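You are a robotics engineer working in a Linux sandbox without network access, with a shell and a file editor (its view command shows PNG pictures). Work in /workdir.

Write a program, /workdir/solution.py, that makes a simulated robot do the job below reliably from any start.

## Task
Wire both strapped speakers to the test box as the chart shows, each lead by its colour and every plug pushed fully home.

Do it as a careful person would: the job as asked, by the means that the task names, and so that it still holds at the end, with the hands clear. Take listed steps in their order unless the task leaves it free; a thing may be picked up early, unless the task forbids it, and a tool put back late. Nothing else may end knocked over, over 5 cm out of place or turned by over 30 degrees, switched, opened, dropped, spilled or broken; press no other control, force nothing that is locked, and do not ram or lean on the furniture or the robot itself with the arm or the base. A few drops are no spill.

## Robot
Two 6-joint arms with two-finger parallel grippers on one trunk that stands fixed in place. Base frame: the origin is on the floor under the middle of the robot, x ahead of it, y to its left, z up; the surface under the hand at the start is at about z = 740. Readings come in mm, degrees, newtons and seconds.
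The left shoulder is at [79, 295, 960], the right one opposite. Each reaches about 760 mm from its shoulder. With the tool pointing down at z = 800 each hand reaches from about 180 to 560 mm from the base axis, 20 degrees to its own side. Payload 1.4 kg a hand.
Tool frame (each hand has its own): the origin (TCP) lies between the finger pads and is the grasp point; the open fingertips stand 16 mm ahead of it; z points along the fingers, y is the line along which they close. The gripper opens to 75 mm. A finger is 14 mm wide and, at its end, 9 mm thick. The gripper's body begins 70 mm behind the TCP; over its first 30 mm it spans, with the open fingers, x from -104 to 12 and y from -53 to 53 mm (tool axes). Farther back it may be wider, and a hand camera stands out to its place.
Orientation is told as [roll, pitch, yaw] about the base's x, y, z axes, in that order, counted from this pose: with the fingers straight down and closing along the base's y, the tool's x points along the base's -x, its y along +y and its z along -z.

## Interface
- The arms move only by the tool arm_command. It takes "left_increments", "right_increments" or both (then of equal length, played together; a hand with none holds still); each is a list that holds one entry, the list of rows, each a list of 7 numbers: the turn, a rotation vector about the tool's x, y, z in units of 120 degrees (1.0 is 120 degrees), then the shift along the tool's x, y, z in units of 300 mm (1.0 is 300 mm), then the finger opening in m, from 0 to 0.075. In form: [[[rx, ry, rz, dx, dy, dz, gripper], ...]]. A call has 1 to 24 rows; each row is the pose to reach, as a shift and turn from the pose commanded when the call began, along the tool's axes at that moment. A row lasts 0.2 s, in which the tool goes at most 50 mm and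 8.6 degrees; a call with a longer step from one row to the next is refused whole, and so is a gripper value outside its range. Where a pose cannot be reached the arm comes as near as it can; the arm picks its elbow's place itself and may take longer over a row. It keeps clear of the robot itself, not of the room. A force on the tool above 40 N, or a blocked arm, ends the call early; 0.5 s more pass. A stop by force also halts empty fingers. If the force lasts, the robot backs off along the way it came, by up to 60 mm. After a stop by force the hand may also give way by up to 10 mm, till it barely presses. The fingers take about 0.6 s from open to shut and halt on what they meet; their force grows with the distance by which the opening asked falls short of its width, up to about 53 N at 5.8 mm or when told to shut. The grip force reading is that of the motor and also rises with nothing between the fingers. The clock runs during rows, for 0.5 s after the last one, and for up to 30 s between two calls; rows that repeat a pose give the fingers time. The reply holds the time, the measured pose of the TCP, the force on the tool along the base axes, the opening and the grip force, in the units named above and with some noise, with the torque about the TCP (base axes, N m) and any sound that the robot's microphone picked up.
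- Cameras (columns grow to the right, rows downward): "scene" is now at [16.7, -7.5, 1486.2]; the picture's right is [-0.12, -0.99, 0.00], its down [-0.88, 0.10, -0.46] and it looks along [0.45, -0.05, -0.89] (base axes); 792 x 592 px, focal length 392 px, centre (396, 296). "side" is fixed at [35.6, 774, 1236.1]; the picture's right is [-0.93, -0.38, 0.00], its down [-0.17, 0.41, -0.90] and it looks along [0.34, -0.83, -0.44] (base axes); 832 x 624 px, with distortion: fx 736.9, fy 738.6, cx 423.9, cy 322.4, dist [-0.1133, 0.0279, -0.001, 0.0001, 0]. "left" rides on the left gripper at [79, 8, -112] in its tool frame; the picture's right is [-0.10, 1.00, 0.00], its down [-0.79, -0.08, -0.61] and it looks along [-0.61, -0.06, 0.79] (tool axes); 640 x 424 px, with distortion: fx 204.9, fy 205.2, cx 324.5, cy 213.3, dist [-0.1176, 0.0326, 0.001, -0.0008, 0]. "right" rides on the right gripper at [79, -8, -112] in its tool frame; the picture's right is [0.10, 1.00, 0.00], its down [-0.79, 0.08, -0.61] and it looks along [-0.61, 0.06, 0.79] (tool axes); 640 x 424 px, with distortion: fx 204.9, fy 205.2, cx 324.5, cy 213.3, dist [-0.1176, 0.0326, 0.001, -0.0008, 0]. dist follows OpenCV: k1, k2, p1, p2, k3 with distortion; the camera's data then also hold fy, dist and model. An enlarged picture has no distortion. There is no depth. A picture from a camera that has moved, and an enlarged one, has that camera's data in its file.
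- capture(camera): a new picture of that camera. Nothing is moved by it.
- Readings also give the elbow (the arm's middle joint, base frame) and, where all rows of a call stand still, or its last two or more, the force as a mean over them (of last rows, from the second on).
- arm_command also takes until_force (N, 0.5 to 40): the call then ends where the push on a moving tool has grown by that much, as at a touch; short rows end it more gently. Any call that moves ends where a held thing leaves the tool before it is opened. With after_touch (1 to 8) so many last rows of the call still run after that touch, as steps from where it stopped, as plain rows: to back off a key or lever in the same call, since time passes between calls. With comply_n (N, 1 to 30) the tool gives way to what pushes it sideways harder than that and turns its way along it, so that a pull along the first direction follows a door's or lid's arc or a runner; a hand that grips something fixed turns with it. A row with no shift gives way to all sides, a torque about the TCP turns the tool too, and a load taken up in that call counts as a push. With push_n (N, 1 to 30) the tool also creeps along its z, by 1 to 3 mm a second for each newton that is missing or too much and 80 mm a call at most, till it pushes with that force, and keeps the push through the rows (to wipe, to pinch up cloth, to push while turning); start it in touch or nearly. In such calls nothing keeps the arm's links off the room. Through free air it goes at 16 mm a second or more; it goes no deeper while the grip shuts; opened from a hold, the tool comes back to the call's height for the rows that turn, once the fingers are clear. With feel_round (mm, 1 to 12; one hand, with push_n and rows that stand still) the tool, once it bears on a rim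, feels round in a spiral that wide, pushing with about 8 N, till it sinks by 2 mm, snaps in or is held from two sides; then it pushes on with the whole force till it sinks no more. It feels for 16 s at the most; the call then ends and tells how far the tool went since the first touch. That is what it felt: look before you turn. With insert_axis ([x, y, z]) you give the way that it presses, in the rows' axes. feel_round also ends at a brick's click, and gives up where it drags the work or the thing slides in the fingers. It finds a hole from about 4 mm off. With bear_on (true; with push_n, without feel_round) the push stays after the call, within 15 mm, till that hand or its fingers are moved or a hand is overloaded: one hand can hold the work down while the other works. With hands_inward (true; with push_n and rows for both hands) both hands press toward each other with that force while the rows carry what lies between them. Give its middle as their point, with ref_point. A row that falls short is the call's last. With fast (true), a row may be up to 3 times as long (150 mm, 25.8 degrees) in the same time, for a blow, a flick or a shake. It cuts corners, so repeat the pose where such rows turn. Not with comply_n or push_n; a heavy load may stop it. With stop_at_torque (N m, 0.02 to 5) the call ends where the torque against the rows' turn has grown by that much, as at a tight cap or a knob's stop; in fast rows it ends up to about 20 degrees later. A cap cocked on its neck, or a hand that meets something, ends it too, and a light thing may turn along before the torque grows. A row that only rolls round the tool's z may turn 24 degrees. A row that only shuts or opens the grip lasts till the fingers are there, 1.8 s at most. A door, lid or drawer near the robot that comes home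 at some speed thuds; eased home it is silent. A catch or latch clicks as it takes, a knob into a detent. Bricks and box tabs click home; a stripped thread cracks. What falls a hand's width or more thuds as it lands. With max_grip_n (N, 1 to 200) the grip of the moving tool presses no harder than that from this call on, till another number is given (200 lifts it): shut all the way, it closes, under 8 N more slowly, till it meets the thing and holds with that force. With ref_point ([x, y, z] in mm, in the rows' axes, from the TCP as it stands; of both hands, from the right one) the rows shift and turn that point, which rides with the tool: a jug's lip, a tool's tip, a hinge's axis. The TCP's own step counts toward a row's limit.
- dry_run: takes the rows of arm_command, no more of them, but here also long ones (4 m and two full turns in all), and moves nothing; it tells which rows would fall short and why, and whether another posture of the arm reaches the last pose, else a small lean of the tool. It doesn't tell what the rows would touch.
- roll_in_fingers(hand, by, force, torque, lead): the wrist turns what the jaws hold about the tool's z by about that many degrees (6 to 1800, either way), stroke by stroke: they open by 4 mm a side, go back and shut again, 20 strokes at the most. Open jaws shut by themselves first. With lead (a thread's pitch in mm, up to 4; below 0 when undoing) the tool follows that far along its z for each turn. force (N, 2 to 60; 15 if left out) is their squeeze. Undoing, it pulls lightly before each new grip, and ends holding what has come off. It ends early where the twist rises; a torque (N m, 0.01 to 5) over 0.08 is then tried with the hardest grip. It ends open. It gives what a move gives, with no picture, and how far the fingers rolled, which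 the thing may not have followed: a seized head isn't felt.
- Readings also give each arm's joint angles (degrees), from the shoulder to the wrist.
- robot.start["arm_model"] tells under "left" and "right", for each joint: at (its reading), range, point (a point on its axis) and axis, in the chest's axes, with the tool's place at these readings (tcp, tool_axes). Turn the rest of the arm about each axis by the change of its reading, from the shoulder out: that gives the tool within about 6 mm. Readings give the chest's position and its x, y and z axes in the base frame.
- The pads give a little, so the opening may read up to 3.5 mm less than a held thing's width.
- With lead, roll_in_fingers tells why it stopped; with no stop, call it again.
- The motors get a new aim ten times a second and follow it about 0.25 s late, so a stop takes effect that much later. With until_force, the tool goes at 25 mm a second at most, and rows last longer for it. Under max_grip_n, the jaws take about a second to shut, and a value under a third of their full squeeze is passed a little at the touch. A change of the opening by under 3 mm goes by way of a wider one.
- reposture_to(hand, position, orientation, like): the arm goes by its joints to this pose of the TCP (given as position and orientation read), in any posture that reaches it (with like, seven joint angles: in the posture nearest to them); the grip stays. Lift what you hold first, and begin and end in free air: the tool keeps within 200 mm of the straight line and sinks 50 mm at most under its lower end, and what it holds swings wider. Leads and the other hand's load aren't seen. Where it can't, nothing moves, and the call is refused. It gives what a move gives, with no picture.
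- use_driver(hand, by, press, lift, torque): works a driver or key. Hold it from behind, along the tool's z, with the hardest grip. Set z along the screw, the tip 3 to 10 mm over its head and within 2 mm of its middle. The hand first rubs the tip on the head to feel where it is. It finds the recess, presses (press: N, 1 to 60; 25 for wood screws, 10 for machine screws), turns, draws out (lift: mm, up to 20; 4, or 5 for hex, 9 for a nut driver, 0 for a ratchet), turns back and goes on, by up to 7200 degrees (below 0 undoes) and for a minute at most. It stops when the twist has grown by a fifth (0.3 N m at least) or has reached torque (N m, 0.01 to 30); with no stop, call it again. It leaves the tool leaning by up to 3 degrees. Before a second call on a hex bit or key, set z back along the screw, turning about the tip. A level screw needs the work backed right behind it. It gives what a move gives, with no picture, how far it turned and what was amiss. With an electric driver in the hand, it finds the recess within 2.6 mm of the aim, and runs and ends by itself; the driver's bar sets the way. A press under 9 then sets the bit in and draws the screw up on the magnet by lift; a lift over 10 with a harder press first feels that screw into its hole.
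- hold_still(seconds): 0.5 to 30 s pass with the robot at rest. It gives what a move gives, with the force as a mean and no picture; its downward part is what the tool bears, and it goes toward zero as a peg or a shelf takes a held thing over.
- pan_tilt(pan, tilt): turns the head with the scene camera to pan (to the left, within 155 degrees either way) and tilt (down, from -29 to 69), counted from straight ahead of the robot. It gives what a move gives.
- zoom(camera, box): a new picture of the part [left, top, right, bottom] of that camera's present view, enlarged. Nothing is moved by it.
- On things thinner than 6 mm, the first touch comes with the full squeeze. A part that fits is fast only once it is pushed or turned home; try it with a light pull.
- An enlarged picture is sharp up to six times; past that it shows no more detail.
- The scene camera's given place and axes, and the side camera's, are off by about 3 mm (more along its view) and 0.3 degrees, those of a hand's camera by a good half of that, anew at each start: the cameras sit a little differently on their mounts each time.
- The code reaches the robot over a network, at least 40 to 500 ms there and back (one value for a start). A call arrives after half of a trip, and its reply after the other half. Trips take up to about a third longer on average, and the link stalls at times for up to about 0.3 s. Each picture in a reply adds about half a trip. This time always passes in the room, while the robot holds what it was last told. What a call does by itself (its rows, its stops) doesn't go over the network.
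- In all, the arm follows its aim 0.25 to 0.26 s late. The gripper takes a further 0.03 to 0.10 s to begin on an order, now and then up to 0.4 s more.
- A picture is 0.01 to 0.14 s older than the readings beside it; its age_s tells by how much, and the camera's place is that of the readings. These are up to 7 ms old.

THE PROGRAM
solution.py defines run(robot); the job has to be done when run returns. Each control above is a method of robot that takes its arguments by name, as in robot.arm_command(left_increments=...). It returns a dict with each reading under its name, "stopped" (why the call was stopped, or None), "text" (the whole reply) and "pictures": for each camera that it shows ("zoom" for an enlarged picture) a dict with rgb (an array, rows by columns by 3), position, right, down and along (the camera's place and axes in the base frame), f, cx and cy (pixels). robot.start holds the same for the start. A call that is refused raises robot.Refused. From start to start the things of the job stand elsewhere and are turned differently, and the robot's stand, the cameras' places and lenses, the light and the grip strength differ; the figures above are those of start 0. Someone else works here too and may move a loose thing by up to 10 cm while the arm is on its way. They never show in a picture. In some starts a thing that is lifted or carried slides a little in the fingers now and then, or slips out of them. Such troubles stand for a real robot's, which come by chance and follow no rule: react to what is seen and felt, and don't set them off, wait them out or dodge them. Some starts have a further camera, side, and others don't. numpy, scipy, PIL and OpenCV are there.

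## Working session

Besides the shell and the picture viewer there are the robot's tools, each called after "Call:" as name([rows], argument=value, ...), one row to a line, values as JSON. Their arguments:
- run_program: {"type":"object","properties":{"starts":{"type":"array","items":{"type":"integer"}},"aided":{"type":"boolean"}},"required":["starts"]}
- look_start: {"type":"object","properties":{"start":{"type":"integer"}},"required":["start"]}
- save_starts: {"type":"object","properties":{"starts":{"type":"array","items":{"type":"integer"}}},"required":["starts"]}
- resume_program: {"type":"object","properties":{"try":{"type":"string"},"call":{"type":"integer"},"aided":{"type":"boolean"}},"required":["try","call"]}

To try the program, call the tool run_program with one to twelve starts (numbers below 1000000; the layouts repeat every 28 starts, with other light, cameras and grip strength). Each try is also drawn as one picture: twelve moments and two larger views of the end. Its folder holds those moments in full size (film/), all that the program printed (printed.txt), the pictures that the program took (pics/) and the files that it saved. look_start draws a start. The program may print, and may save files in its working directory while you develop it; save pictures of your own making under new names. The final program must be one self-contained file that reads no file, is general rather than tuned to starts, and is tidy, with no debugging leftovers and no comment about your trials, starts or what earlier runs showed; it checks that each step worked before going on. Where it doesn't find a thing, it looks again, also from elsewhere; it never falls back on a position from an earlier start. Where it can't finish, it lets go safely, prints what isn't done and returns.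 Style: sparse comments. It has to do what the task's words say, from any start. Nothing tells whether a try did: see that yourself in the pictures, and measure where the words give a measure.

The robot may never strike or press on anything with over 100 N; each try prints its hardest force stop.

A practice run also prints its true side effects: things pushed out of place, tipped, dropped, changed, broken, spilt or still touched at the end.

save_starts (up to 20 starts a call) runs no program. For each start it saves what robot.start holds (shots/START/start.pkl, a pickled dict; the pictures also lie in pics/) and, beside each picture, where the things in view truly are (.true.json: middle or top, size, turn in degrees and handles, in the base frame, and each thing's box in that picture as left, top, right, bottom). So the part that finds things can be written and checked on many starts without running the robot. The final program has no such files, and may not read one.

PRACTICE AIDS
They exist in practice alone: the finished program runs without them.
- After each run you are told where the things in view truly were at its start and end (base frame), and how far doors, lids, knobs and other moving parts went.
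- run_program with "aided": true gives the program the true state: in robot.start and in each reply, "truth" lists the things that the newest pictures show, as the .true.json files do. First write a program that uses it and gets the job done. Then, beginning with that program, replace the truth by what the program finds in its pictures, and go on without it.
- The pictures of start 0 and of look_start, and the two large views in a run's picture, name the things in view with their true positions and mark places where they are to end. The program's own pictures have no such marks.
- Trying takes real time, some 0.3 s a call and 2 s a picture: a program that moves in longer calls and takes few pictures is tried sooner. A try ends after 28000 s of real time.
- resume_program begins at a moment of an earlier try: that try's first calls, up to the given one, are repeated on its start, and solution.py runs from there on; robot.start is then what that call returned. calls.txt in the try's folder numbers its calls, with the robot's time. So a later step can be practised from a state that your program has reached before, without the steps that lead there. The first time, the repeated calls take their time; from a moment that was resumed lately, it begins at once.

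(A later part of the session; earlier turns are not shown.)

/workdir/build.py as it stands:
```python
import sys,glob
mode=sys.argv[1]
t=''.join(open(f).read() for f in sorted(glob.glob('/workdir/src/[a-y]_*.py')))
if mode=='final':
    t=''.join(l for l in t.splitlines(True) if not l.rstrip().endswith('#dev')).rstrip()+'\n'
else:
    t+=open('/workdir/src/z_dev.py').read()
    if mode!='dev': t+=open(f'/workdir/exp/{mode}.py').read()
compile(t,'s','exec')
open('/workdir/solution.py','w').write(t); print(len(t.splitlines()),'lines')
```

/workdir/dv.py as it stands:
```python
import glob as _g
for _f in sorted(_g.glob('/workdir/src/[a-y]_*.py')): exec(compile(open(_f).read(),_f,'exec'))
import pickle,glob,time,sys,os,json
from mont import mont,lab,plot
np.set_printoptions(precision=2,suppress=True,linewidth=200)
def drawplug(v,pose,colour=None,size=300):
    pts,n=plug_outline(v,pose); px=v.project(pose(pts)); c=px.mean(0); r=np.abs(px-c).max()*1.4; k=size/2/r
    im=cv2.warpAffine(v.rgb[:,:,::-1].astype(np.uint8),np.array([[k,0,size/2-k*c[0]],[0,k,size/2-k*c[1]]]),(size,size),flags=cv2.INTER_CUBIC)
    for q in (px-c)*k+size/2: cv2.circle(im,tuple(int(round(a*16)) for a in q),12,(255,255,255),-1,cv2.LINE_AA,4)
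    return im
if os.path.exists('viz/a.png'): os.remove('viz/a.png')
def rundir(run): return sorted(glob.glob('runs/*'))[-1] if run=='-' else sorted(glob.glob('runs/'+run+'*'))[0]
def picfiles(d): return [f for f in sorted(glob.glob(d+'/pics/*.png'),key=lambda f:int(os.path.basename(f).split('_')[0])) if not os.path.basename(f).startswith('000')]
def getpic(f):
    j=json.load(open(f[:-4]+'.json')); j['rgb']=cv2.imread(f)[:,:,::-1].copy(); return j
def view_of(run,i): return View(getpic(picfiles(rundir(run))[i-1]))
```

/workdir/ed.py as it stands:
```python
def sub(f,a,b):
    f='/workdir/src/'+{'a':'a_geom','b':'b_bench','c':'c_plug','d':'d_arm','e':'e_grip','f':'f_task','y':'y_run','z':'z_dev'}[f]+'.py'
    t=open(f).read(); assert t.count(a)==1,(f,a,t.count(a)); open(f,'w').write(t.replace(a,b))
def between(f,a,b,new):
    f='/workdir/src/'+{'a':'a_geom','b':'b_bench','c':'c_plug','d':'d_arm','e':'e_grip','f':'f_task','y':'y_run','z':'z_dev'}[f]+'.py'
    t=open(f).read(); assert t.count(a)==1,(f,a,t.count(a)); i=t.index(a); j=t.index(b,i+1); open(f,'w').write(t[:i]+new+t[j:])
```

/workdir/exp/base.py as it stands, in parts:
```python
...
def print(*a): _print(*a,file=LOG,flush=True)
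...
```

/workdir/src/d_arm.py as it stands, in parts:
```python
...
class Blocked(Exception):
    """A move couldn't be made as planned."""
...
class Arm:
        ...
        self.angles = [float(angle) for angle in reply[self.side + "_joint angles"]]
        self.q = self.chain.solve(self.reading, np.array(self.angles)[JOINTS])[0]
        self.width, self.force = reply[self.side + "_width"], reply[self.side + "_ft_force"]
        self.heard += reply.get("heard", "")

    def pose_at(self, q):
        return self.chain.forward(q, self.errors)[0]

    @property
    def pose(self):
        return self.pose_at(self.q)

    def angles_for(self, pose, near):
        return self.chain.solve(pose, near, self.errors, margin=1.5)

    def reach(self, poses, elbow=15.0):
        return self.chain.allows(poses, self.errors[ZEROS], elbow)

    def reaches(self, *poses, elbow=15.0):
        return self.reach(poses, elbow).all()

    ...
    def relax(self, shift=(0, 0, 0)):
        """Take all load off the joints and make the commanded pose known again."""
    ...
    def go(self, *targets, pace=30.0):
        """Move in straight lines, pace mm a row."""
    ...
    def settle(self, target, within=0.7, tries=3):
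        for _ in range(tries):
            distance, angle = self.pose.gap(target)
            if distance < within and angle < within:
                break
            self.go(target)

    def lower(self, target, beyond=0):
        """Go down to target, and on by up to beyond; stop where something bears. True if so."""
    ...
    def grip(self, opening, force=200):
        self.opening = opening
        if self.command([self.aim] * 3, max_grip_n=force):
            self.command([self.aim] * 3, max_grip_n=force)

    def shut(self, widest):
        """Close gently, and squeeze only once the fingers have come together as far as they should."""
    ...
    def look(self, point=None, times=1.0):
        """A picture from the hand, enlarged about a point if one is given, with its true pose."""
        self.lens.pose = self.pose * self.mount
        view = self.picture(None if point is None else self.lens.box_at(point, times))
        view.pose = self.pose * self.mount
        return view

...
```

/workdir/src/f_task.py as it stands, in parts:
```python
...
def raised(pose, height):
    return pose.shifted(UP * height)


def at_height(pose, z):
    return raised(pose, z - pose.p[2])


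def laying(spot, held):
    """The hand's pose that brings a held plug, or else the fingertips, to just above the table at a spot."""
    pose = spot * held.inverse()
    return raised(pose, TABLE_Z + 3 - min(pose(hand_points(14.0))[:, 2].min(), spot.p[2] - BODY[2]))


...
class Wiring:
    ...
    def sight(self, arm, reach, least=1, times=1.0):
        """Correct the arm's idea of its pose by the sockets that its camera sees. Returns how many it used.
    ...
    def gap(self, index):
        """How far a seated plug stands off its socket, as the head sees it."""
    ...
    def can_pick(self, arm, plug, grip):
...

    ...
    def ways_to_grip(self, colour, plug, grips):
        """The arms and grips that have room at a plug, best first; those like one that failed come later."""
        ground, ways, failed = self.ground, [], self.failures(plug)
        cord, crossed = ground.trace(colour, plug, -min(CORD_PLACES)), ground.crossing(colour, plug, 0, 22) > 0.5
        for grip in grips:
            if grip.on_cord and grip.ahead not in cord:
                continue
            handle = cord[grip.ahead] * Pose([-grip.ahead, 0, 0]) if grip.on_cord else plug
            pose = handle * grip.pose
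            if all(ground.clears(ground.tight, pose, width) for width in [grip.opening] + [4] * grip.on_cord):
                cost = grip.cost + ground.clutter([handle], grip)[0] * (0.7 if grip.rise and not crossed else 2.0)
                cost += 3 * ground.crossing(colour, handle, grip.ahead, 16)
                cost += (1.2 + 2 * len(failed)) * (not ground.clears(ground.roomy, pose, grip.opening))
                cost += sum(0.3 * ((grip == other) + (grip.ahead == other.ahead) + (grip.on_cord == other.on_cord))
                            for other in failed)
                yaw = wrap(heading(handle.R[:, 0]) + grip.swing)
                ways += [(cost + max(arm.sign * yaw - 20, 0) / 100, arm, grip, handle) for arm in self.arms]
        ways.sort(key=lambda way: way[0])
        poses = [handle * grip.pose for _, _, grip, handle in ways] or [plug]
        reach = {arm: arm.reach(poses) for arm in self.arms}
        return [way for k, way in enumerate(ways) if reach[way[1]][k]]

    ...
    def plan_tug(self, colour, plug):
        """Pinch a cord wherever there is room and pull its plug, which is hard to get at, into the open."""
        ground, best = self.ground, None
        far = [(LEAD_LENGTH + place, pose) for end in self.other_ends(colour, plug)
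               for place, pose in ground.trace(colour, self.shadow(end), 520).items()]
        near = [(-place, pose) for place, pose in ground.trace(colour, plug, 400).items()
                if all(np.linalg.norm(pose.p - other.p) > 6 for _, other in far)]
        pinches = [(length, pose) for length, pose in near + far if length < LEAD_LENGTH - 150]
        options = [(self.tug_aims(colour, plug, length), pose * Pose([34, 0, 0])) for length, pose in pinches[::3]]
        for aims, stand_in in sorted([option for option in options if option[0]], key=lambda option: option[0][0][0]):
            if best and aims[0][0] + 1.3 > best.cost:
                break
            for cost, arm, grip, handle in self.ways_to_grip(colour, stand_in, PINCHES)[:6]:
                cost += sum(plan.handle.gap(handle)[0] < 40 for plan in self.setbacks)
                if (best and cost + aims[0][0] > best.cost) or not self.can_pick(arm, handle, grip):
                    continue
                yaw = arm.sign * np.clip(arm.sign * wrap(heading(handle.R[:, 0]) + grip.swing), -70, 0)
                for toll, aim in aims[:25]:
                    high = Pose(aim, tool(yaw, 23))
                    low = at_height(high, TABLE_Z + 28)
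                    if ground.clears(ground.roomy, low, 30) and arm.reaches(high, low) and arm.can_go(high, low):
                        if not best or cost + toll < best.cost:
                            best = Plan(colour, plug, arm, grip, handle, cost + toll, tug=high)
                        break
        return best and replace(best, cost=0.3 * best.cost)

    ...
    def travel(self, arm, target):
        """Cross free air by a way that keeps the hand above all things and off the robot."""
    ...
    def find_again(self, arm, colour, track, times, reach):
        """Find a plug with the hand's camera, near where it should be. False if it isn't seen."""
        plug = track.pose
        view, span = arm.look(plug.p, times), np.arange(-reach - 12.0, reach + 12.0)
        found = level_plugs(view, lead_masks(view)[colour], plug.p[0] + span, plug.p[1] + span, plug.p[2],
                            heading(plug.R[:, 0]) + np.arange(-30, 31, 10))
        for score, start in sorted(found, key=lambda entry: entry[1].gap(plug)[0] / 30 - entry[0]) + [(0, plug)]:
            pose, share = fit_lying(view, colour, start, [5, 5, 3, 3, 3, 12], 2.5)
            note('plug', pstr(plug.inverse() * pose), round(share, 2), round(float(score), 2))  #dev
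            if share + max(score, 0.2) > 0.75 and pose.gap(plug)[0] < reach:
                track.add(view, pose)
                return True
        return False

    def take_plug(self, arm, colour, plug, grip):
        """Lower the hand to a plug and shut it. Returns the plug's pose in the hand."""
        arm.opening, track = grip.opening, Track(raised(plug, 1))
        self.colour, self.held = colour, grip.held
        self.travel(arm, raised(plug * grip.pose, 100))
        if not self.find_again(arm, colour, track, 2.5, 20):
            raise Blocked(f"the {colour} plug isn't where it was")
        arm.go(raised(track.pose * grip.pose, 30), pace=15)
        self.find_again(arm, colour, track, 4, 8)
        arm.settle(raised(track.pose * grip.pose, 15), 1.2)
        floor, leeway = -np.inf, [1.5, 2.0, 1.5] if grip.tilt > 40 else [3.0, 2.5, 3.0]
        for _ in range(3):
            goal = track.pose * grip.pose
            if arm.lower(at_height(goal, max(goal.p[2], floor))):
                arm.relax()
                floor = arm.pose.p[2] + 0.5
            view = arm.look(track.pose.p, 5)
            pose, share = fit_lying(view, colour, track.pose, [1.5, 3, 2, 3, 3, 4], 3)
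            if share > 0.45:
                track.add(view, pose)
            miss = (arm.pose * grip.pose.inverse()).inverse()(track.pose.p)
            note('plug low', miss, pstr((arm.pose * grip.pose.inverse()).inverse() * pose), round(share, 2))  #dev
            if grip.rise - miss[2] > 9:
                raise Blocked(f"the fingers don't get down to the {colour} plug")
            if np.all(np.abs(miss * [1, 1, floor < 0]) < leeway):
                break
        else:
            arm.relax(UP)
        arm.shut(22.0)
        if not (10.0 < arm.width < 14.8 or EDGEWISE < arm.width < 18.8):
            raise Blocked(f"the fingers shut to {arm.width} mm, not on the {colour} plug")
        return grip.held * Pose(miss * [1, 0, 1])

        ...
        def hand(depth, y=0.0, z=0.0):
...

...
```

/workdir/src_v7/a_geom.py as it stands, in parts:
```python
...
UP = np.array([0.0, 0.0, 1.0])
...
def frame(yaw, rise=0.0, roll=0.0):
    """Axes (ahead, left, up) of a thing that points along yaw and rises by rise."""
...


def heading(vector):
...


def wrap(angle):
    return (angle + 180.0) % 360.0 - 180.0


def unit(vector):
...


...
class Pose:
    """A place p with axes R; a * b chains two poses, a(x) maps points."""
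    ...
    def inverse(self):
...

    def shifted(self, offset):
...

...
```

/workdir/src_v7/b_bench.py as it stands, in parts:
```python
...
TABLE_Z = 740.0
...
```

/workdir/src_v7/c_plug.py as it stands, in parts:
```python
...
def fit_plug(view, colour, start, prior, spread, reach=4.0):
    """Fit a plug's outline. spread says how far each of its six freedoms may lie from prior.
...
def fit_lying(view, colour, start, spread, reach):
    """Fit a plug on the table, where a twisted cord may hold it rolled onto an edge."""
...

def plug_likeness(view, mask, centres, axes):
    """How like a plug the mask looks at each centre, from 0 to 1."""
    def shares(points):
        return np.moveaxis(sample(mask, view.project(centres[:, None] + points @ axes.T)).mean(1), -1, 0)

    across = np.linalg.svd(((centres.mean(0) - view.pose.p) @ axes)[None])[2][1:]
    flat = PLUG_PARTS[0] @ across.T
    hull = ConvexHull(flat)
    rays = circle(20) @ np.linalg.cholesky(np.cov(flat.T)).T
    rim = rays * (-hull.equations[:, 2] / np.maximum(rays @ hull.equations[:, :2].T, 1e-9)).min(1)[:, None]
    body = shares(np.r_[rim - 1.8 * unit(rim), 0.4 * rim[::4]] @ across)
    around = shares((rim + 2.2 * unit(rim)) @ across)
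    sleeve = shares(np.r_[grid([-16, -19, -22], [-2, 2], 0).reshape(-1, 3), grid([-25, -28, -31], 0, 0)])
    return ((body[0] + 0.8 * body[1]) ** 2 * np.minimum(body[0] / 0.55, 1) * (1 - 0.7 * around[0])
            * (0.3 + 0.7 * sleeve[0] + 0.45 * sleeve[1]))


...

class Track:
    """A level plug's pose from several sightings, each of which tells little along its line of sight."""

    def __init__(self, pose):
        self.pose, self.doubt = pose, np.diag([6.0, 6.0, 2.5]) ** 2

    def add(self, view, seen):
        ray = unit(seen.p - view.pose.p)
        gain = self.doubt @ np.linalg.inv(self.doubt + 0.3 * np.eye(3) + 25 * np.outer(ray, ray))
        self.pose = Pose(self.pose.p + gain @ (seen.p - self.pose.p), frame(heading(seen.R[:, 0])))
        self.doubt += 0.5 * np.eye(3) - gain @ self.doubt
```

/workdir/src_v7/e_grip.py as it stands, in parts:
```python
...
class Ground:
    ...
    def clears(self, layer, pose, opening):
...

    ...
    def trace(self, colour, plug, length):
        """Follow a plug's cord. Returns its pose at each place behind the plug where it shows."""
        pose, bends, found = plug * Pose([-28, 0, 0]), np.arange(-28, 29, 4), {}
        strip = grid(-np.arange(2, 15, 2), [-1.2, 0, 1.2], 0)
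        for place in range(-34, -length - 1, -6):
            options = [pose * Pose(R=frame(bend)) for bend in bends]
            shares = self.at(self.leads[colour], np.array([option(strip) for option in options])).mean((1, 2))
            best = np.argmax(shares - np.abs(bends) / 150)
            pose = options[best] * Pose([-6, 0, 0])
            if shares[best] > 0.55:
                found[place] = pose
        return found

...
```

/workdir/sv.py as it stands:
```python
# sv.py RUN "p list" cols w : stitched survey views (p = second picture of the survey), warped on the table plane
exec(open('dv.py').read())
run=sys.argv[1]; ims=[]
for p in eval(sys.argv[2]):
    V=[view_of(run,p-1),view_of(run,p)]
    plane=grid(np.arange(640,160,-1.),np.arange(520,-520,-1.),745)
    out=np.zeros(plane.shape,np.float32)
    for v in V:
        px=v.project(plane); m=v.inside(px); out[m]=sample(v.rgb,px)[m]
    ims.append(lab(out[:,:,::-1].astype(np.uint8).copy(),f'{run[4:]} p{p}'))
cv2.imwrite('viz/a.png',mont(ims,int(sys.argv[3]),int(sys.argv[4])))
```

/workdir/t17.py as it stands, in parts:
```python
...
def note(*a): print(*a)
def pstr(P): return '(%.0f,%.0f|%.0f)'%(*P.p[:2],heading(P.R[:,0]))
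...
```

```bash
cd /workdir && cat src/z_dev.py t17.py ed.py; grep -n -E "PLAN|plug " runs/028_start181/log.txt | sed -n 38,52p | cut -c1-220
```

```text
# ---- dev only
import pickle, os, sys, time, traceback
np.set_printoptions(precision=2, suppress=True, linewidth=250)
_LOG = open('log.txt', 'w') if os.path.exists('.link') else sys.stdout
_REC = None
def note(*a):
    print('[%d p%d]' % (len(_REC.log), _REC.pics) if _REC else '', *a, file=_LOG, flush=True)
def pstr(P):
    return '%s ypr%s' % (P.p.round(1), (Rotation.from_matrix(P.R).as_euler('ZYX', degrees=True) * [1, -1, 1]).round(1))
def note_move(arm, reply, options):
    lag = arm.chain.solve(arm.aim, arm.q)[0] - arm.q
    _REC.moves.append((len(_REC.log), arm.side, arm.q, lag, reply[arm.side + '_ft_force'], reply[arm.side + '_ft_torque'], arm.chain.forward(arm.q)[1]))
    P = arm.pose
    extra = [l for l in reply['text'].split('\n') if not l.startswith(('left_', 'right_', 'chest', 'time_s', 'head ', 'truth', 'stop')) and 'joints allow' not in l]
    note('  mv', arm.side[0], pstr(Pose(P.p, P.R @ TOOL_DOWN)), 'lag', lag, 'F', reply[arm.side + '_ft_force'], 'w', arm.width, reply['stopped'] or '', options or '', ' | '.join(extra)[:400])
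def _strip(o):
    o = dict(o)
    o['pictures'] = {k: {a: b for a, b in p.items() if a != 'rgb'} for k, p in o.get('pictures', {}).items()}
    return o
class Recorder:
    def __init__(s, robot):
        s.r = robot; s.start = robot.start; s.Refused = robot.Refused; s.log = []; s.pics = 0; s.moves = []; s.last = robot.start
    def __getattr__(s, name):
        def f(**k):
            try:
                o = getattr(s.r, name)(**k)
            except s.Refused as e:
                s.log.append((name, k, str(e))); note('REFUSED', name, e); raise
            s.log.append((name, k, _strip(o))); s.pics += len(o.get('pictures', {})); s.last = o
            return o
        return f
_run = run
def run(robot):
    global _REC
    _REC = Recorder(robot); t = time.time(); c = time.process_time()
    try:
        globals().get('experiment', _run)(_REC)
    except Exception:
        note(traceback.format_exc()); print('CRASH', traceback.format_exc()[-300:])
    finally:
        note('END real %.0f cpu %.0f sim %s' % (time.time() - t, time.process_time() - c, _REC.last.get('time_s')))
        if os.path.exists('.link'): pickle.dump((_strip(robot.start), _REC.log, _REC.moves), open('rec.pkl', 'wb'))
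exec(open('dv.py').read())
import re
def note(*a): print(*a)
def pstr(P): return '(%.0f,%.0f|%.0f)'%(*P.p[:2],heading(P.R[:,0]))
class Fake:
    class Refused(Exception): pass
    def __init__(s,n): s.start=pickle.load(open(f'shots/{n}/start.pkl','rb'))
    def dry_run(s,**k): return {'text':''}
def bench_of(run):
    l=[l for l in open(rundir(run)+'/log.txt') if '] bench' in l][0]
    a=[np.array(x.split(),float) for x in re.findall(r'\[([-\d\. ]+)\]',l.split('bench')[1])]
    return Bench(Pose(a[0],frame(a[1][0])),a[2]), (a[3] if len(a)>3 else np.zeros(3))
def job(run,k,least=0.5):
    J=Wiring(Fake(0)); J.bench,e=bench_of(run)
    J.chart={0: 'green', 1: 'red', 2: 'blue', 4: 'green', 5: 'red', 7: 'yellow', 8: 'blue', 9: 'yellow'}
    J.served={i:J.servers(i) for i in J.chart}
    V=[view_of(run,k-1),view_of(run,k)]
    for v in V: v.pose=v.pose.shifted(e)
    J.head=V[0]; t=time.time(); J.survey(V,least); J.V=V
    return J
if __name__=='__main__':
  for a in sys.argv[1:]:
    run,k=a.split(':'); J=job(run,int(k),0.3); t=time.time(); p=J.choose()
    if p: print('  ->',p.colour,pstr(p.plug),p.arm.side,p.grip,p.socket,p.spot and pstr(p.spot),'%.0fs'%(time.time()-t))
def sub(f,a,b):
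    f='/workdir/src/'+{'a':'a_geom','b':'b_bench','c':'c_plug','d':'d_arm','e':'e_grip','f':'f_task','y':'y_run','z':'z_dev'}[f]+'.py'
    t=open(f).read(); assert t.count(a)==1,(f,a,t.count(a)); open(f,'w').write(t.replace(a,b))
def between(f,a,b,new):
    f='/workdir/src/'+{'a':'a_geom','b':'b_bench','c':'c_plug','d':'d_arm','e':'e_grip','f':'f_task','y':'y_run','z':'z_dev'}[f]+'.py'
    t=open(f).read(); assert t.count(a)==1,(f,a,t.count(a)); i=t.index(a); j=t.index(b,i+1); open(f,'w').write(t[:i]+new+t[j:])
397:[397 p100] PLAN green [341.2  18.7 747. ] ypr[95. -0.  0.] right Grip(tilt=46, roll=0, swing=0, opening=34, aside=0, ahead=-9, rise=0) 4 None None
399:[400 p101] plug [ 6.4  4.2 -1. ] ypr[-7.  -9.8 -0.9] 0.94 0.65
401:[402 p102] plug [-3.4 -1.5  2.8] ypr[ -0.6 -13.1  89.9] 0.85 0.71
406:[407 p103] plug low [-1.8  -0.89 -0.19] [-2.2 -1.2  0.2] ypr[-0.8 -8.8  0.3] 0.8
408:[409 p104] plug low [ 0.46 -1.2   1.18] [-1.5 -1.7  1.6] ypr[ 1.2 -8.3  0.5] 0.81
455:[448 p115] plug [ 4.1 -2.  -4.3] ypr[ 0.5  2.6 -2.4] 0.97 0.93
457:[450 p116] plug [ 1.4  0.6 -0.4] ypr[-0.1  0.5 -2.9] 0.99 0.96
462:[455 p117] plug low [0.6  0.42 0.77] [2.5 0.8 0.7] ypr[ 0.8  0.8 -2.5] 0.88
483:[473 p119] PLAN red [285.3 106.8 747. ] ypr[-68.6  -0.    0. ] left Grip(tilt=46, roll=0, swing=0, opening=34, aside=0, ahead=7, rise=0) None [339.4 100.  747. ] ypr[-60.  -0.   0.] None
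485:[476 p120] plug [ 2.2 -1.  -2. ] ypr[-0.9  2.8 -0.4] 0.87 0.85
487:[478 p121] plug [-0.8  2.1  0.8] ypr[ 0.2 -0.1 -1.1] 0.85 0.48
490:[481 p122] plug low [ 0.15  1.03 -0.19] [ 0.1  1.2 -0. ] ypr[ 0.5 -0.1 -0.4] 0.82
509:[502 p126] PLAN red [338.8  99.9 747. ] ypr[-58.6   0.    0. ] left Grip(tilt=46, roll=0, swing=0, opening=34, aside=0, ahead=-9, rise=0) 5 None None
511:[505 p127] plug [ 2.6 -1.  -1.8] ypr[-0.   0.3 -0.5] 0.91 0.92
513:[507 p128] plug [ 0.5  0.7 -0.3] ypr[-0.2 -0.  -0.7] 0.82 0.4
```

```bash
cd /workdir && cat > t37.py <<'E'
import glob,re,numpy as np,collections
rows=[]
for d in sorted(glob.glob('runs/02[678]_*')):
    cur=None
    for l in open(d+'/log.txt'):
        if ' PLAN ' in l: cur=dict(run=d[5:],plan=l.split(']')[0]+']'+l.split('PLAN')[1][:8],sock='None None' in l,hi=[],lo=[],held=[],sh=[],tr=[]); rows.append(cur)
        if cur is None: continue
        m=re.search(r'\] plug \[.*?\] ypr\[(.*?)\] ([\d.]+) ([\d.]+)',l)
        if m: cur['hi'].append(float(m[1].split()[1])); cur['sh'].append(float(m[2]))
        m=re.search(r'plug low .*ypr\[(.*?)\] ([\d.]+)',l)
        if m: cur['lo'].append(float(m[1].split()[1]))
        m=re.search(r'\] (held|SLID) .*ypr\[(.*?)\] ([\d.]+)',l)
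        if m: cur['held'].append(float(m[2].split()[1]))
        if 'TROUBLE' in l: cur['tr'].append(l.split('TROUBLE')[1].strip()[:40])
hi=np.array([r['hi'][1] for r in rows if len(r['hi'])>1]); print(len(hi),np.percentile(hi,[1,5,25,50,75,95,99]))
sh=np.array([r['sh'][0] for r in rows if r['sh']]); print(np.percentile(sh,[1,5,25,50]))
for r in rows:
    if r['hi'] and (max(map(abs,r['hi']))>6.5 or min(r['sh'])<0.5): print(r['run'],r['plan'],r['hi'][:4],r['sh'][:4],r['lo'][:3],r['held'][:3],r['tr'][:1])
E
python t37.py | cut -c1-230 | head -70
```

```text
461 [-12.2   -6.6   -0.9   -0.1    0.4    1.5    3.34]
[0.4844 0.87   0.97   0.99  ]
026_start115 [126 p33] blue [3 [-5.8, -7.8] [0.99, 0.97] [-7.1] [-6.7] []
026_start116 [244 p63] green [ [-12.9, -5.9] [0.99, 0.61] [-7.3, 3.1] [-3.7, -7.3, -7.6] ["the green plug doesn't enter HIGH"]
026_start116 [634 p131] red [47 [-10.0, -11.0] [1.0, 0.91] [-8.5] [-2.8, -3.8, -2.3] []
026_start117 [384 p99] blue [  [-2.8, -12.2] [1.0, 0.67] [-4.2, -4.2, 1.1] [] []
026_start119 [428 p102] blue [3 [11.2, 2.6, 11.7] [1.0, 0.47, 0.74] [10.7, 10.7, 11.1] [] []
026_start119 [461 p111] blue [2 [9.2, 8.8, -0.5, -0.3] [1.0, 0.98, 1.0, 0.94] [8.5, 8.6, -0.0] [1.2, 6.2] []
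026_start130 [353 p90] green [ [-8.6, -11.9] [0.99, 0.86] [-8.7] [-0.5, -8.2] []
026_start131 [500 p127] blue [  [-5.8, -7.5] [1.0, 0.96] [-9.0] [-7.2] []
026_start132 [373 p90] red [38 [-7.5, -10.7] [0.99, 0.92] [-1.6, -8.2, -9.9] [-3.2, -11.8] []
026_start132 [497 p124] green [ [-5.0, -6.9, 0.3, 1.3] [1.0, 0.98, 1.0, 1.0] [-6.7, 1.8, 1.6] [0.4, -4.9] []
026_start136 [474 p119] red [38 [-0.2, -8.5] [0.99, 0.81] [0.1, 0.4] [] []
026_start138 [422 p103] green [ [-7.6, -10.0] [1.0, 0.92] [-8.0, -8.1, -9.8] [-10.1] []
027_start141 [490 p118] green [ [-8.9, -18.5] [0.9, 0.97] [-12.9] [] []
027_start153 [396 p87] green [ [-12.7, -4.4, 1.8, 0.0] [0.88, 0.47, 0.97, 0.97] [-2.0, -1.8, -1.9] [-8.0, -8.5, -8.6] []
027_start153 [609 p133] blue [  [-11.5, -4.1] [1.0, 0.6] [-6.9, -6.9, -8.1] [] []
027_start153 [641 p142] blue [  [-11.4, -12.2] [1.0, 0.92] [-8.7, -8.0, -8.5] [-8.1, -8.3, -8.3] []
027_start153 [830 p179] green [ [-10.3, -4.0] [0.97, 0.59] [-2.0] [] []
027_start153 [858 p186] green [ [-8.0, -3.0, -1.5, -1.2] [0.96, 0.47, 1.0, 0.94] [10.1, 6.1, -7.1] [-6.2, -6.3] []
027_start157 [415 p101] blue [3 [-7.8, -5.7] [0.98, 0.65] [-8.7, -9.2, -9.7] [-0.5, -8.0, -7.9] ["the blue plug doesn't enter black AUX"]
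027_start157 [552 p128] blue [  [-7.5, -9.9] [0.96, 0.92] [-8.4, -8.1, -7.6] [] []
027_start161 [481 p120] blue [3 [-10.8, -12.7] [0.97, 0.98] [-12.3] [] ["the fingers don't get down to the blue p"]
028_start169 [502 p114] green [ [-16.1] [0.98] [] [] ['the left arm was stopped: out of reach']
028_start169 [516 p117] green [ [-16.9] [0.95] [] [] ['the left arm was stopped: out of reach']
028_start169 [527 p120] green [ [-17.2] [0.96] [] [] ['the left arm was stopped: out of reach']
028_start171 [136 p34] blue [3 [-5.5, -7.1] [1.0, 0.98] [-6.7, -6.8] [-0.5, -9.4] []
028_start171 [269 p68] blue [  [-4.8, -6.6] [1.0, 0.93] [-6.1, -6.6, -6.1] [-6.1] []
028_start175 [637 p115] green [ [-6.3, -8.7] [0.99, 0.97] [-7.2, -7.7, -7.6] [] ['the left arm was stopped: stopped in row']
028_start177 [626 p151] red [ 3 [-5.8, -7.2] [1.0, 0.93] [-6.7] [-3.6, -5.9] []
028_start181 [397 p100] green [ [-9.8, -13.1, 2.6, 0.5] [0.94, 0.85, 0.97, 0.99] [-8.8, -8.3, 0.8] [-8.0] []
028_start181 [660 p155] red [ 3 [-2.9, -15.5] [0.75, 0.84] [-7.6, -7.2, -5.1] [] ['draped']
028_start181 [784 p167] red [37 [-12.0, -3.2] [0.8, 0.42] [-11.3, -8.4, -7.1] [] []
028_start181 [928 p199] green [ [-16.3, -1.4] [0.96, 0.47] [-1.6, -7.3, -10.1] [] []
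028_start181 [1004 p217] green [ [-2.8, -6.3, -2.2] [0.69, 0.37, 0.61] [0.0, -0.7] [] []
028_start181 [1039 p225] green [ [-15.3, -3.2] [0.89, 0.47] [-0.9] [] []
028_start181 [1091 p236] green [ [-1.8] [0.33] [] [] ["the green plug isn't where it was"]
028_start181 [1099 p239] green [ [-0.5] [0.42] [] [] ["the green plug isn't where it was"]
028_start181 [1113 p242] green [ [-0.7, -5.0] [0.47, 0.44] [-4.9] [] []
028_start181 [1161 p253] green [ [-15.0, -10.4, -1.6] [0.84, 0.67, 0.58] [0.2] [] []
028_start181 [1214 p264] green [ [-2.3, -10.1, -2.4] [0.59, 0.64, 0.57] [-1.8] [] []
028_start181 [1262 p275] green [ [0.8] [0.42] [] [] ["the green plug isn't where it was"]
028_start181 [1270 p278] green [ [-3.7] [0.46] [] [] ["the green plug isn't where it was"]
028_start181 [1278 p281] green [ [-3.5] [0.49] [] [] ["the green plug isn't where it was"]
028_start183 [564 p120] blue [4 [-5.5, -6.6] [1.0, 0.99] [-6.1] [-5.9] []
028_start183 [647 p136] red [41 [-8.3, -9.7] [0.97, 0.96] [-9.6] [] []
028_start185 [406 p100] blue [  [-5.6, -7.3] [1.0, 0.97] [-7.0, -6.5, -7.0] [-6.0, -8.0] []
```

```bash
cd /workdir && awk -F'[][ ]' '$2>=502 && $2<=545' runs/028_start169/log.txt | grep -v -E "way|option" | sed -E 's/lag \[[^]]*\] //' | cut -c1-330 | head -24
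```

```text
[502 p114] PLAN green [283. 123. 747.] ypr[-57.8   0.   -0. ] left Grip(tilt=46, roll=0, swing=0, opening=34, aside=0, ahead=-9, rise=0) 0 None None
[504 p114]   mv l [271.7 137.9 856. ] ypr[-57.5  45.8  -0.4] F [-5.3, 1.1, 0.6] w 33.7   
[505 p115] plug [ 9.4 -3.6  5. ] ypr[ 10.2 -16.1  34.1] 0.98 0.74
[506 p115]   mv l [271.4 130.9 817.9] ypr[-52.   45.7  -0.4] F [0.6, 1.8, 2.2] w 33.7   left hand out of reach, approached as far as the arm can: row 4 (row 4: the arm would meet the robot's body; short by 15.0 mm and 2.0 degrees)
[506 p115] TROUBLE the left arm was stopped: out of reach 
[507 p115]   mv l [270.2 131.8 885.3] ypr[-51.9  45.5  -0.4] F [0.4, 2.9, -5.8] w 33.7   
[509 p115]   mv l [ 266.7  449.4 1000.1] ypr[ 0.7 11.6  0.1] F [-5.2, -5.4, -5.1] w 33.7   
[510 p115]   mv l [ 267.4  449.2 1000.2] ypr[ 0.7 11.6  0.1] F [0.3, -0.4, 0.0] w 33.7  relax 
[512 p117] SURVEY seated [1, 2, 4, 5, 7, 8, 9] home [1, 2, 4, 5, 7, 8, 9] g(283,123|-58)
[516 p117] PLAN green [283.  123.1 747. ] ypr[-57.9   0.   -0. ] left Grip(tilt=46, roll=0, swing=0, opening=34, aside=0, ahead=-2, rise=0) None [339.5 120.  747. ] ypr[-45.  -0.   0.] None
[518 p117]   mv l [276.3 132.6 857. ] ypr[-57.7  45.7   0.1] F [-1.2, 2.5, 3.5] w 33.7   
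[519 p118] plug [ 7.9 -6.   6.1] ypr[  9.5 -16.9  34.5] 0.95 0.8
[520 p118]   mv l [274.6 121.6 802.9] ypr[-50.4  45.7  -0.1] F [0.8, 0.7, 3.8] w 33.7   left hand out of reach, approached as far as the arm can: row 5 (row 5: the arm would meet the robot's body; short by 13.0 mm and 2.0 degrees)
[520 p118] TROUBLE the left arm was stopped: out of reach 
[521 p118]   mv l [273.6 123.6 870. ] ypr[-50.1  45.3  -0.4] F [1.9, -0.5, -5.8] w 33.7   
[523 p118]   mv l [266.5 449.6 999.4] ypr[ 0.6 11.7  0.1] F [-0.3, -2.3, -2.3] w 33.7   
[524 p118]   mv l [266.6 449.6 999.4] ypr[ 0.7 11.8  0.1] F [-0.7, 0.0, -0.5] w 33.7  relax 
[526 p120] SURVEY seated [1, 2, 4, 5, 7, 8, 9] home [1, 2, 4, 5, 7, 8, 9] g(283,123|-58)
[527 p120] PLAN green [283.  123.1 747. ] ypr[-58.1   0.   -0. ] left Grip(tilt=46, roll=0, swing=0, opening=25, aside=0, ahead=-9, rise=0) 0 None None
[529 p120]   mv l [272.3 136.8 857.1] ypr[-57.8  45.5  -0.2] F [-0.1, 1.3, 4.5] w 24.5   
[530 p121] plug [ 7.5 -6.2  4.9] ypr[  9.4 -17.2  34.6] 0.96 0.76
[531 p121]   mv l [269.9 130.7 822.7] ypr[-53.4  45.7  -0.4] F [-0.2, 1.9, 4.2] w 24.5   left hand out of reach, approached as far as the arm can: row 3 (row 3: the arm would meet the robot's body; short by 6.0 mm and 1.0 degrees)
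[531 p121] TROUBLE the left arm was stopped: out of reach 
[532 p121]   mv l [266.9 131.8 888.6] ypr[-53.3  45.2  -0.3] F [0.9, 2.0, -5.6] w 24.5   
```

```bash
cd /workdir && cp -r src src_v8 && python - <<'E'
from ed import *
sub('a','''def wrap(angle):''','''def slope(vector):
    return float(np.degrees(np.arctan2(vector[2], np.linalg.norm(vector[:2]))))


def wrap(angle):''')
sub('c','''def plug_likeness(''','''def fit_tipped(view, colour, level):
    """Fit a plug that a kink in its cord holds nose down."""
    start = Pose([*level.p[:2], TABLE_Z + 12.5], frame(heading(level.R[:, 0]), -25))
    return fit_plug(view, colour, start, start, [5, 5, 3, 8, 8, 12], 4)


def plug_likeness(''')
between('c','class Track:','        self.doubt += 0.5','''class Track:
    """A plug's pose from several sightings, each of which tells little along its line of sight."""

    def __init__(self, pose):
        self.pose, self.doubt = pose, np.diag([6.0, 6.0, 2.5]) ** 2

    @property
    def level(self):
        return Pose(self.pose.p, frame(heading(self.pose.R[:, 0])))

    def add(self, view, seen, clear):
        """Only a clear sighting tells how far the plug's nose dips."""
        ray, dip = unit(seen.p - view.pose.p), slope((seen if clear else self.pose).R[:, 0])
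        gain = self.doubt @ np.linalg.inv(self.doubt + 0.3 * np.eye(3) + 25 * np.outer(ray, ray))
        self.pose = Pose(self.pose.p + gain @ (seen.p - self.pose.p), frame(heading(seen.R[:, 0]), dip * (dip < -4)))
''')
between('f','        for score, start in sorted(found, key=lambda entry: entry[1].gap(plug)','        arm.shut(22.0)','''        for score, start in sorted(found, key=lambda entry: entry[1].gap(plug)[0] / 30 - entry[0]) + [(0, plug)]:
            start = Pose(start.p, frame(heading(start.R[:, 0]), slope(plug.R[:, 0])))
            pose, share = fit_lying(view, colour, start, [5, 5, 3, 3, 3, 12], 2.5)
            if share < 0.7 and plug.p[2] < TABLE_Z + 20:
                pose, share = max((pose, share), fit_tipped(view, colour, start), key=lambda fit: fit[1] * (fit[0] is pose or fit[1] > 0.78))
            note('plug', pstr(track.level.inverse() * pose), round(share, 2), round(float(score), 2))  #dev
            if share + max(score, 0.2) > 0.75 and pose.gap(plug)[0] < reach:
                track.add(view, pose, share > 0.78)
                return True
        return False

    def stance(self, arm, plug, level, grip):
        """The hand's pose for a grip. To plug in, it follows a plug that lies nose down, if there is room for that."""
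        pose = plug * grip.pose
        follows = (grip.fits_socket and plug.gap(level)[1] > 1 and self.can_pick(arm, plug, grip)
                   and self.ground.clears(self.ground.tight, pose.shifted(5 * level.R[:, 0]), grip.opening))
        return pose if follows else level * grip.pose

    def take_plug(self, arm, colour, plug, grip):
        """Lower the hand to a plug and shut it. Returns the plug's pose in the hand."""
        arm.opening, track = grip.opening, Track(raised(plug, 1))
        self.colour, self.held = colour, grip.held
        self.travel(arm, raised(plug * grip.pose, 100))
        if not self.find_again(arm, colour, track, 2.5, 20):
            raise Blocked(f"the {colour} plug isn't where it was")
        arm.go(raised(self.stance(arm, track.pose, track.level, grip), 30), pace=15)
        self.find_again(arm, colour, track, 4, 8)
        hold = track.pose.inverse() * self.stance(arm, track.pose, track.level, grip)
        arm.settle(raised(track.pose * hold, 15), 1.2)
        floor, leeway = -np.inf, [1.5, 2.0, 1.5] if grip.tilt > 40 else [3.0, 2.5, 3.0]
        for _ in range(3):
            goal = track.pose * hold
            if arm.lower(at_height(goal, max(goal.p[2], floor))):
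                arm.relax()
                floor = arm.pose.p[2] + 0.5
            view = arm.look(track.pose.p, 5)
            pose, share = fit_lying(view, colour, track.pose, [1.5, 3, 2, 3, 3, 4], 3)
            if share > 0.45:
                track.add(view, pose, clear=False)
            miss = (arm.pose * grip.pose.inverse()).inverse()(track.pose.p)
            note('plug low', miss, pstr((arm.pose * grip.pose.inverse()).inverse() * pose), round(share, 2))  #dev
            if grip.rise - miss[2] > 9:
                raise Blocked(f"the fingers don't get down to the {colour} plug")
            if np.all(np.abs(miss * [1, 1, floor < 0]) < leeway):
                break
        else:
            arm.relax(UP)
''')
sub('f','''            if share < 0.7 and plug.p[2] < TABLE_Z + 20:
                pose, share = max((pose, share), fit_tipped(view, colour, start), key=lambda fit: fit[1] * (fit[0] is pose or fit[1] > 0.78))
''','''            if share < 0.7 and plug.p[2] < TABLE_Z + 20:
                tipped = fit_tipped(view, colour, start)
                pose, share = tipped if tipped[1] > 0.8 else (pose, share)
''')
sub('f','''    def stance(self, arm, plug, level, grip):
        """The hand's pose for a grip. To plug in, it follows a plug that lies nose down, if there is room for that."""
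        pose = plug * grip.pose
        follows = (grip.fits_socket and plug.gap(level)[1] > 1 and self.can_pick(arm, plug, grip)
''','''    def stance(self, arm, plug, grip):
        """The hand's pose for a grip. To plug in, it follows a plug that lies nose down, if there is room for that."""
        pose, level = plug * grip.pose, levelled(plug)
        follows = (grip.fits_socket and plug.gap(level)[1] > 1 and self.can_pick(arm, plug, grip)
''')
sub('f','raised(self.stance(arm, track.pose, track.level, grip), 30)','raised(self.stance(arm, track.pose, grip), 30)')
sub('f','* self.stance(arm, track.pose, track.level, grip)','* self.stance(arm, track.pose, grip)')
sub('f','pstr(track.level.inverse() * pose)','pstr(levelled(plug).inverse() * pose)')
sub('f','''def laying(''','''def levelled(pose):
    return Pose(pose.p, frame(heading(pose.R[:, 0])))


def laying(''')
sub('c','''    @property
    def level(self):
        return Pose(self.pose.p, frame(heading(self.pose.R[:, 0])))

''','')
E
grep -n "slope" src/*.py | grep -v slopes | cut -c1-170
```

```text
src/a_geom.py:39:def slope(vector):
src/b_bench.py:36:        slope = -sign * ndimage.gaussian_filter1d(profile, 2.0, axis=1, order=1)
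src/b_bench.py:37:        best = slope.argmax(1)
src/b_bench.py:39:        weight = np.maximum(slope - 0.5 * slope.max(1, keepdims=True), 1e-6) * near
src/b_bench.py:41:        strength = slope.max(1) / (profile.mean(1) + 5)
src/b_bench.py:120:    slope, offset = np.polyfit(points[:, 1], points[:, 0], 1)
src/b_bench.py:121:    pose = Pose([offset, 0, points[0, 2]], frame(-np.degrees(np.arctan(slope))))
src/c_plug.py:228:        ray, dip = unit(seen.p - view.pose.p), slope((seen if clear else self.pose).R[:, 0])
src/f_task.py:437:            start = Pose(start.p, frame(heading(start.R[:, 0]), slope(plug.R[:, 0])))
```

```bash
cd /workdir && python - <<'E'
from ed import *
sub('a','def slope(vector):','def rising(vector):')
sub('c','slope((seen if','rising((seen if')
sub('f','slope(plug.R[:, 0])','rising(plug.R[:, 0])')
sub('f','''                cost += sum(0.3 * ((grip == other)''','''                cost += 0.4 * len(self.laid[colour][1:]) * (not grip.fits_socket)
                cost += sum(0.3 * ((grip == other)''')
sub('f','''                cost += sum(plan.handle.gap(handle)[0] < 40 for plan in self.setbacks)
                if (best and cost + aims[0][0] > best.cost) or not self.can_pick(arm, handle, grip):
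''','''                misses = sum(plan.handle.gap(handle)[0] < 40 for plan in self.setbacks if plan.grip.on_cord)
                cost += misses
                if misses > 2 or (best and cost + aims[0][0] > best.cost) or not self.can_pick(arm, handle, grip):
''')
E
grep -E "PLAN|TROUBLE|SURVEY" runs/028_start181/log.txt | tail -32 | head -9 | cut -c1-260; python sv.py 028_start181 "[$(grep PLAN runs/028_start181/log.txt | tail -1 | sed -E 's/^\[[0-9]+ p([0-9]+).*/\1/')]" 1 1100
```

```text
[1458 p299] PLAN green [ 184.9 -156.1  747. ] ypr[177.8   0.    0. ] left Grip(tilt=46, roll=0, swing=0, opening=20, aside=0, ahead=-34, rise=0.0) None None ('TUG', array([343., 205.]), array([364., 120., 910.]))
[1461 p300] TROUBLE the green cord isn't where it was 
[1465 p302] SURVEY seated [1, 2, 4, 5, 7, 8, 9] home [1, 2, 4, 5, 7, 8, 9] 
[1481 p306] SURVEY seated [1, 2, 4, 5, 7, 8, 9] home [1, 2, 4, 5, 7, 8, 9] g(184,-156|178)
[1531 p306] PLAN green [ 184.1 -155.9  747. ] ypr[178.   0.   0.] left Grip(tilt=46, roll=0, swing=0, opening=20, aside=0, ahead=-34, rise=0.0) None None ('TUG', array([343., 205.]), array([364., 120., 910.]))
[1534 p307] TROUBLE the green cord isn't where it was 
[1538 p309] SURVEY seated [1, 2, 4, 5, 7, 8, 9] home [1, 2, 4, 5, 7, 8, 9] 
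[1554 p313] SURVEY seated [1, 2, 4, 5, 7, 8, 9] home [1, 2, 4, 5, 7, 8, 9] g(185,-156|178)
[1562 p313] PLAN green [ 185.2 -156.2  747. ] ypr[177.9   0.    0. ] left Grip(tilt=46, roll=0, swing=0, opening=20, aside=0, ahead=-34, rise=0.0) None None ('TUG', array([344., 205.]), array([364., 120., 910.]))
```

View /workdir/viz/a.png

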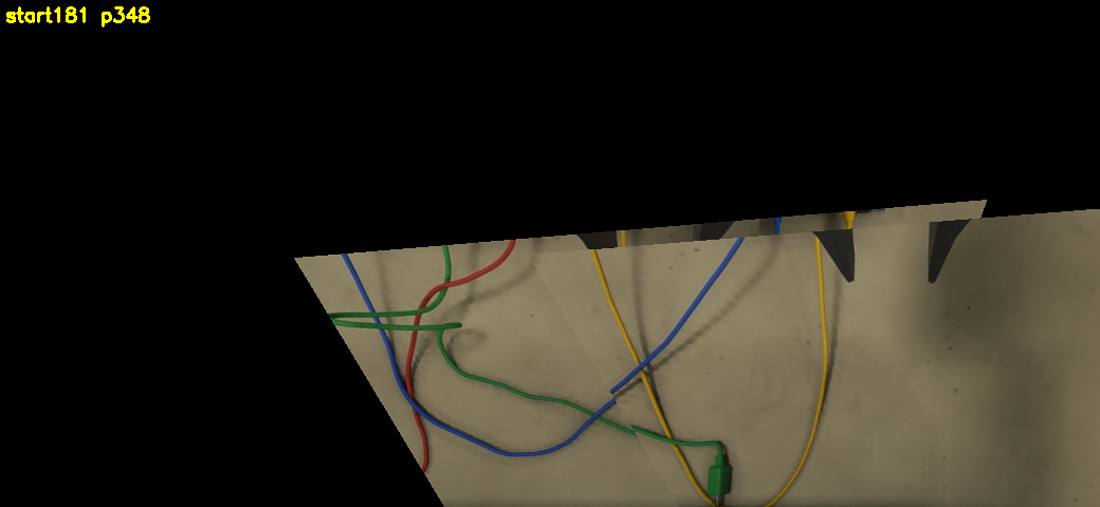

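```bash
cd /workdir && python - <<'E'
from ed import *
sub('e','np.arange(-28, 29, 4), {}','np.arange(-100, 101, 4), {}')
sub('e','best = np.argmax(shares - np.abs(bends) / 150)','best = np.argmax(shares - np.minimum(np.abs(bends) / 150, 0.2) - 0.25 * (np.abs(bends) > 28))')
E
python build.py dev; cat t29.py t30.py | head -40
```

```text
1828 lines
__name__='x'
exec(open('t17.py').read())
def note(*a): pass
ims=[]
for a in sys.argv[1:]:
    run,k=a.split(':'); J=job(run,int(k)); J.head=J.V[0]
    S=1.25; P=grid(np.arange(600,130,-S),np.arange(520,-520,-S),743)
    im=np.zeros(P.shape,np.uint8)
    for v in J.V:
        px=v.project(P); m=v.inside(px); im[m]=sample(v.rgb,px)[m][:,::-1]
    px=lambda p:(int((520-p[1])/S),int((600-p[0])/S))
    for c in COLOURS:
        for e,sh in J.other_ends(c,None):
            tr=J.ground.trace(c,sh,640)
            for q,pose in tr.items(): cv2.circle(im,px(pose.p),1,(255,255,255) if e.p[2]>760 else (0,0,0),-1)
            print(c[0],pstr(e),len(tr),min(tr,default=0),end='; ')
    print()
    for y,h in ((298,92),(298,105),(298,112),(0,90),(0,98),(-280,102),(-280,112)):
        p=J.bench.pose([0,y+(h%3)*8,h-47.5]); r=p-J.head.pose.p; cv2.circle(im,px(p+r*(743-p[2])/r[2]),2,(0,0,255),-1)
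    ims.append(im)
while len(ims)%2: ims.append(im*0)
cv2.imwrite('viz/a.png',np.vstack([np.hstack(ims[i:i+2]) for i in range(0,len(ims),2)]))
__name__='x'
exec(open('t17.py').read())
for a in sys.argv[1:]:
    run,k=a.split(':'); J=job(run,int(k)); t=time.time(); p=J.choose() or J.plan_for_lost()
    if p: print('  ->',p.colour,pstr(p.plug),p.arm.side,p.grip,p.socket,p.spot and pstr(p.spot),p.tug and (p.handle([-34,0,0]).round(),p.tug.p),'%.0fs'%(time.time()-t))
```

```bash
cd /workdir && grep -E "SURVEY" runs/028_start181/log.txt | sed -n '16,22p' | cut -c1-140; sed -i 's/for e,sh in J.other_ends(c,None):/for e in J.other_ends(c,None):\n            sh=J.shadow(e)/' t29.py && python t29.py 028_start181:295 028_start181:302 028_start177:30 028_start183:120
```

```text
[621 p151] SURVEY seated [1, 2, 4, 7, 8, 9] home [1, 2, 4, 7, 8, 9] r(378,-48|-27) g(296,-108|83)
[659 p155] SURVEY seated [1, 2, 4, 7, 8, 9] home [1, 2, 4, 7, 8, 9] r(375,-155|-50) g(295,-108|82)
[780 p167] SURVEY seated [1, 2, 4, 7, 8, 9] home [1, 2, 4, 7, 8, 9] r(373,-17|-73) g(295,-108|82)
[816 p176] SURVEY seated [1, 2, 4, 7, 8, 9] home [1, 2, 4, 7, 8, 9] r(310,-39|-86) g(295,-108|81)
[861 p188] SURVEY seated [1, 2, 4, 5, 7, 8, 9] home [1, 2, 4, 5, 7, 8, 9] g(295,-108|81)
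[895 p192] SURVEY seated [1, 2, 4, 5, 7, 8, 9] home [1, 2, 4, 5, 7, 8, 9] g(318,238|162)
[924 p199] SURVEY seated [1, 2, 4, 5, 7, 8, 9] home [1, 2, 4, 5, 7, 8, 9] g(243,222|99)
r (440,289|0) 47 -310; r (440,17|0) 45 -328; y (440,-73|0) 39 -274; y (440,-262|0) 40 -268; g (440,77|0) 17 -148; b (440,167|0) 102 -640; b (440,-202|0) 102 -640; 
r (440,289|0) 47 -310; r (440,17|0) 45 -328; y (440,-73|0) 39 -274; y (440,-262|0) 40 -268; g (440,77|0) 17 -148; b (440,167|0) 102 -640; b (440,-202|0) 102 -640; 
r (371,-7|-120) 93 -616; r (324,5|-107) 93 -616; y (434,-103|109) 98 -616; y (377,-80|112) 98 -616; g (343,-207|51) 31 -214; g (310,-179|54) 24 -172; b (461,-15|-63) 93 -622; b (422,-35|-63) 94 -622; 
r (542,289|-0) 100 -634; r (313,156|-81) 99 -634; y (540,-73|-0) 100 -640; y (539,-262|-0) 99 -640; g (541,77|-0) 98 -640; g (358,40|145) 99 -640; b (542,167|-0) 102 -640; b (452,75|25) 102 -640; 
```

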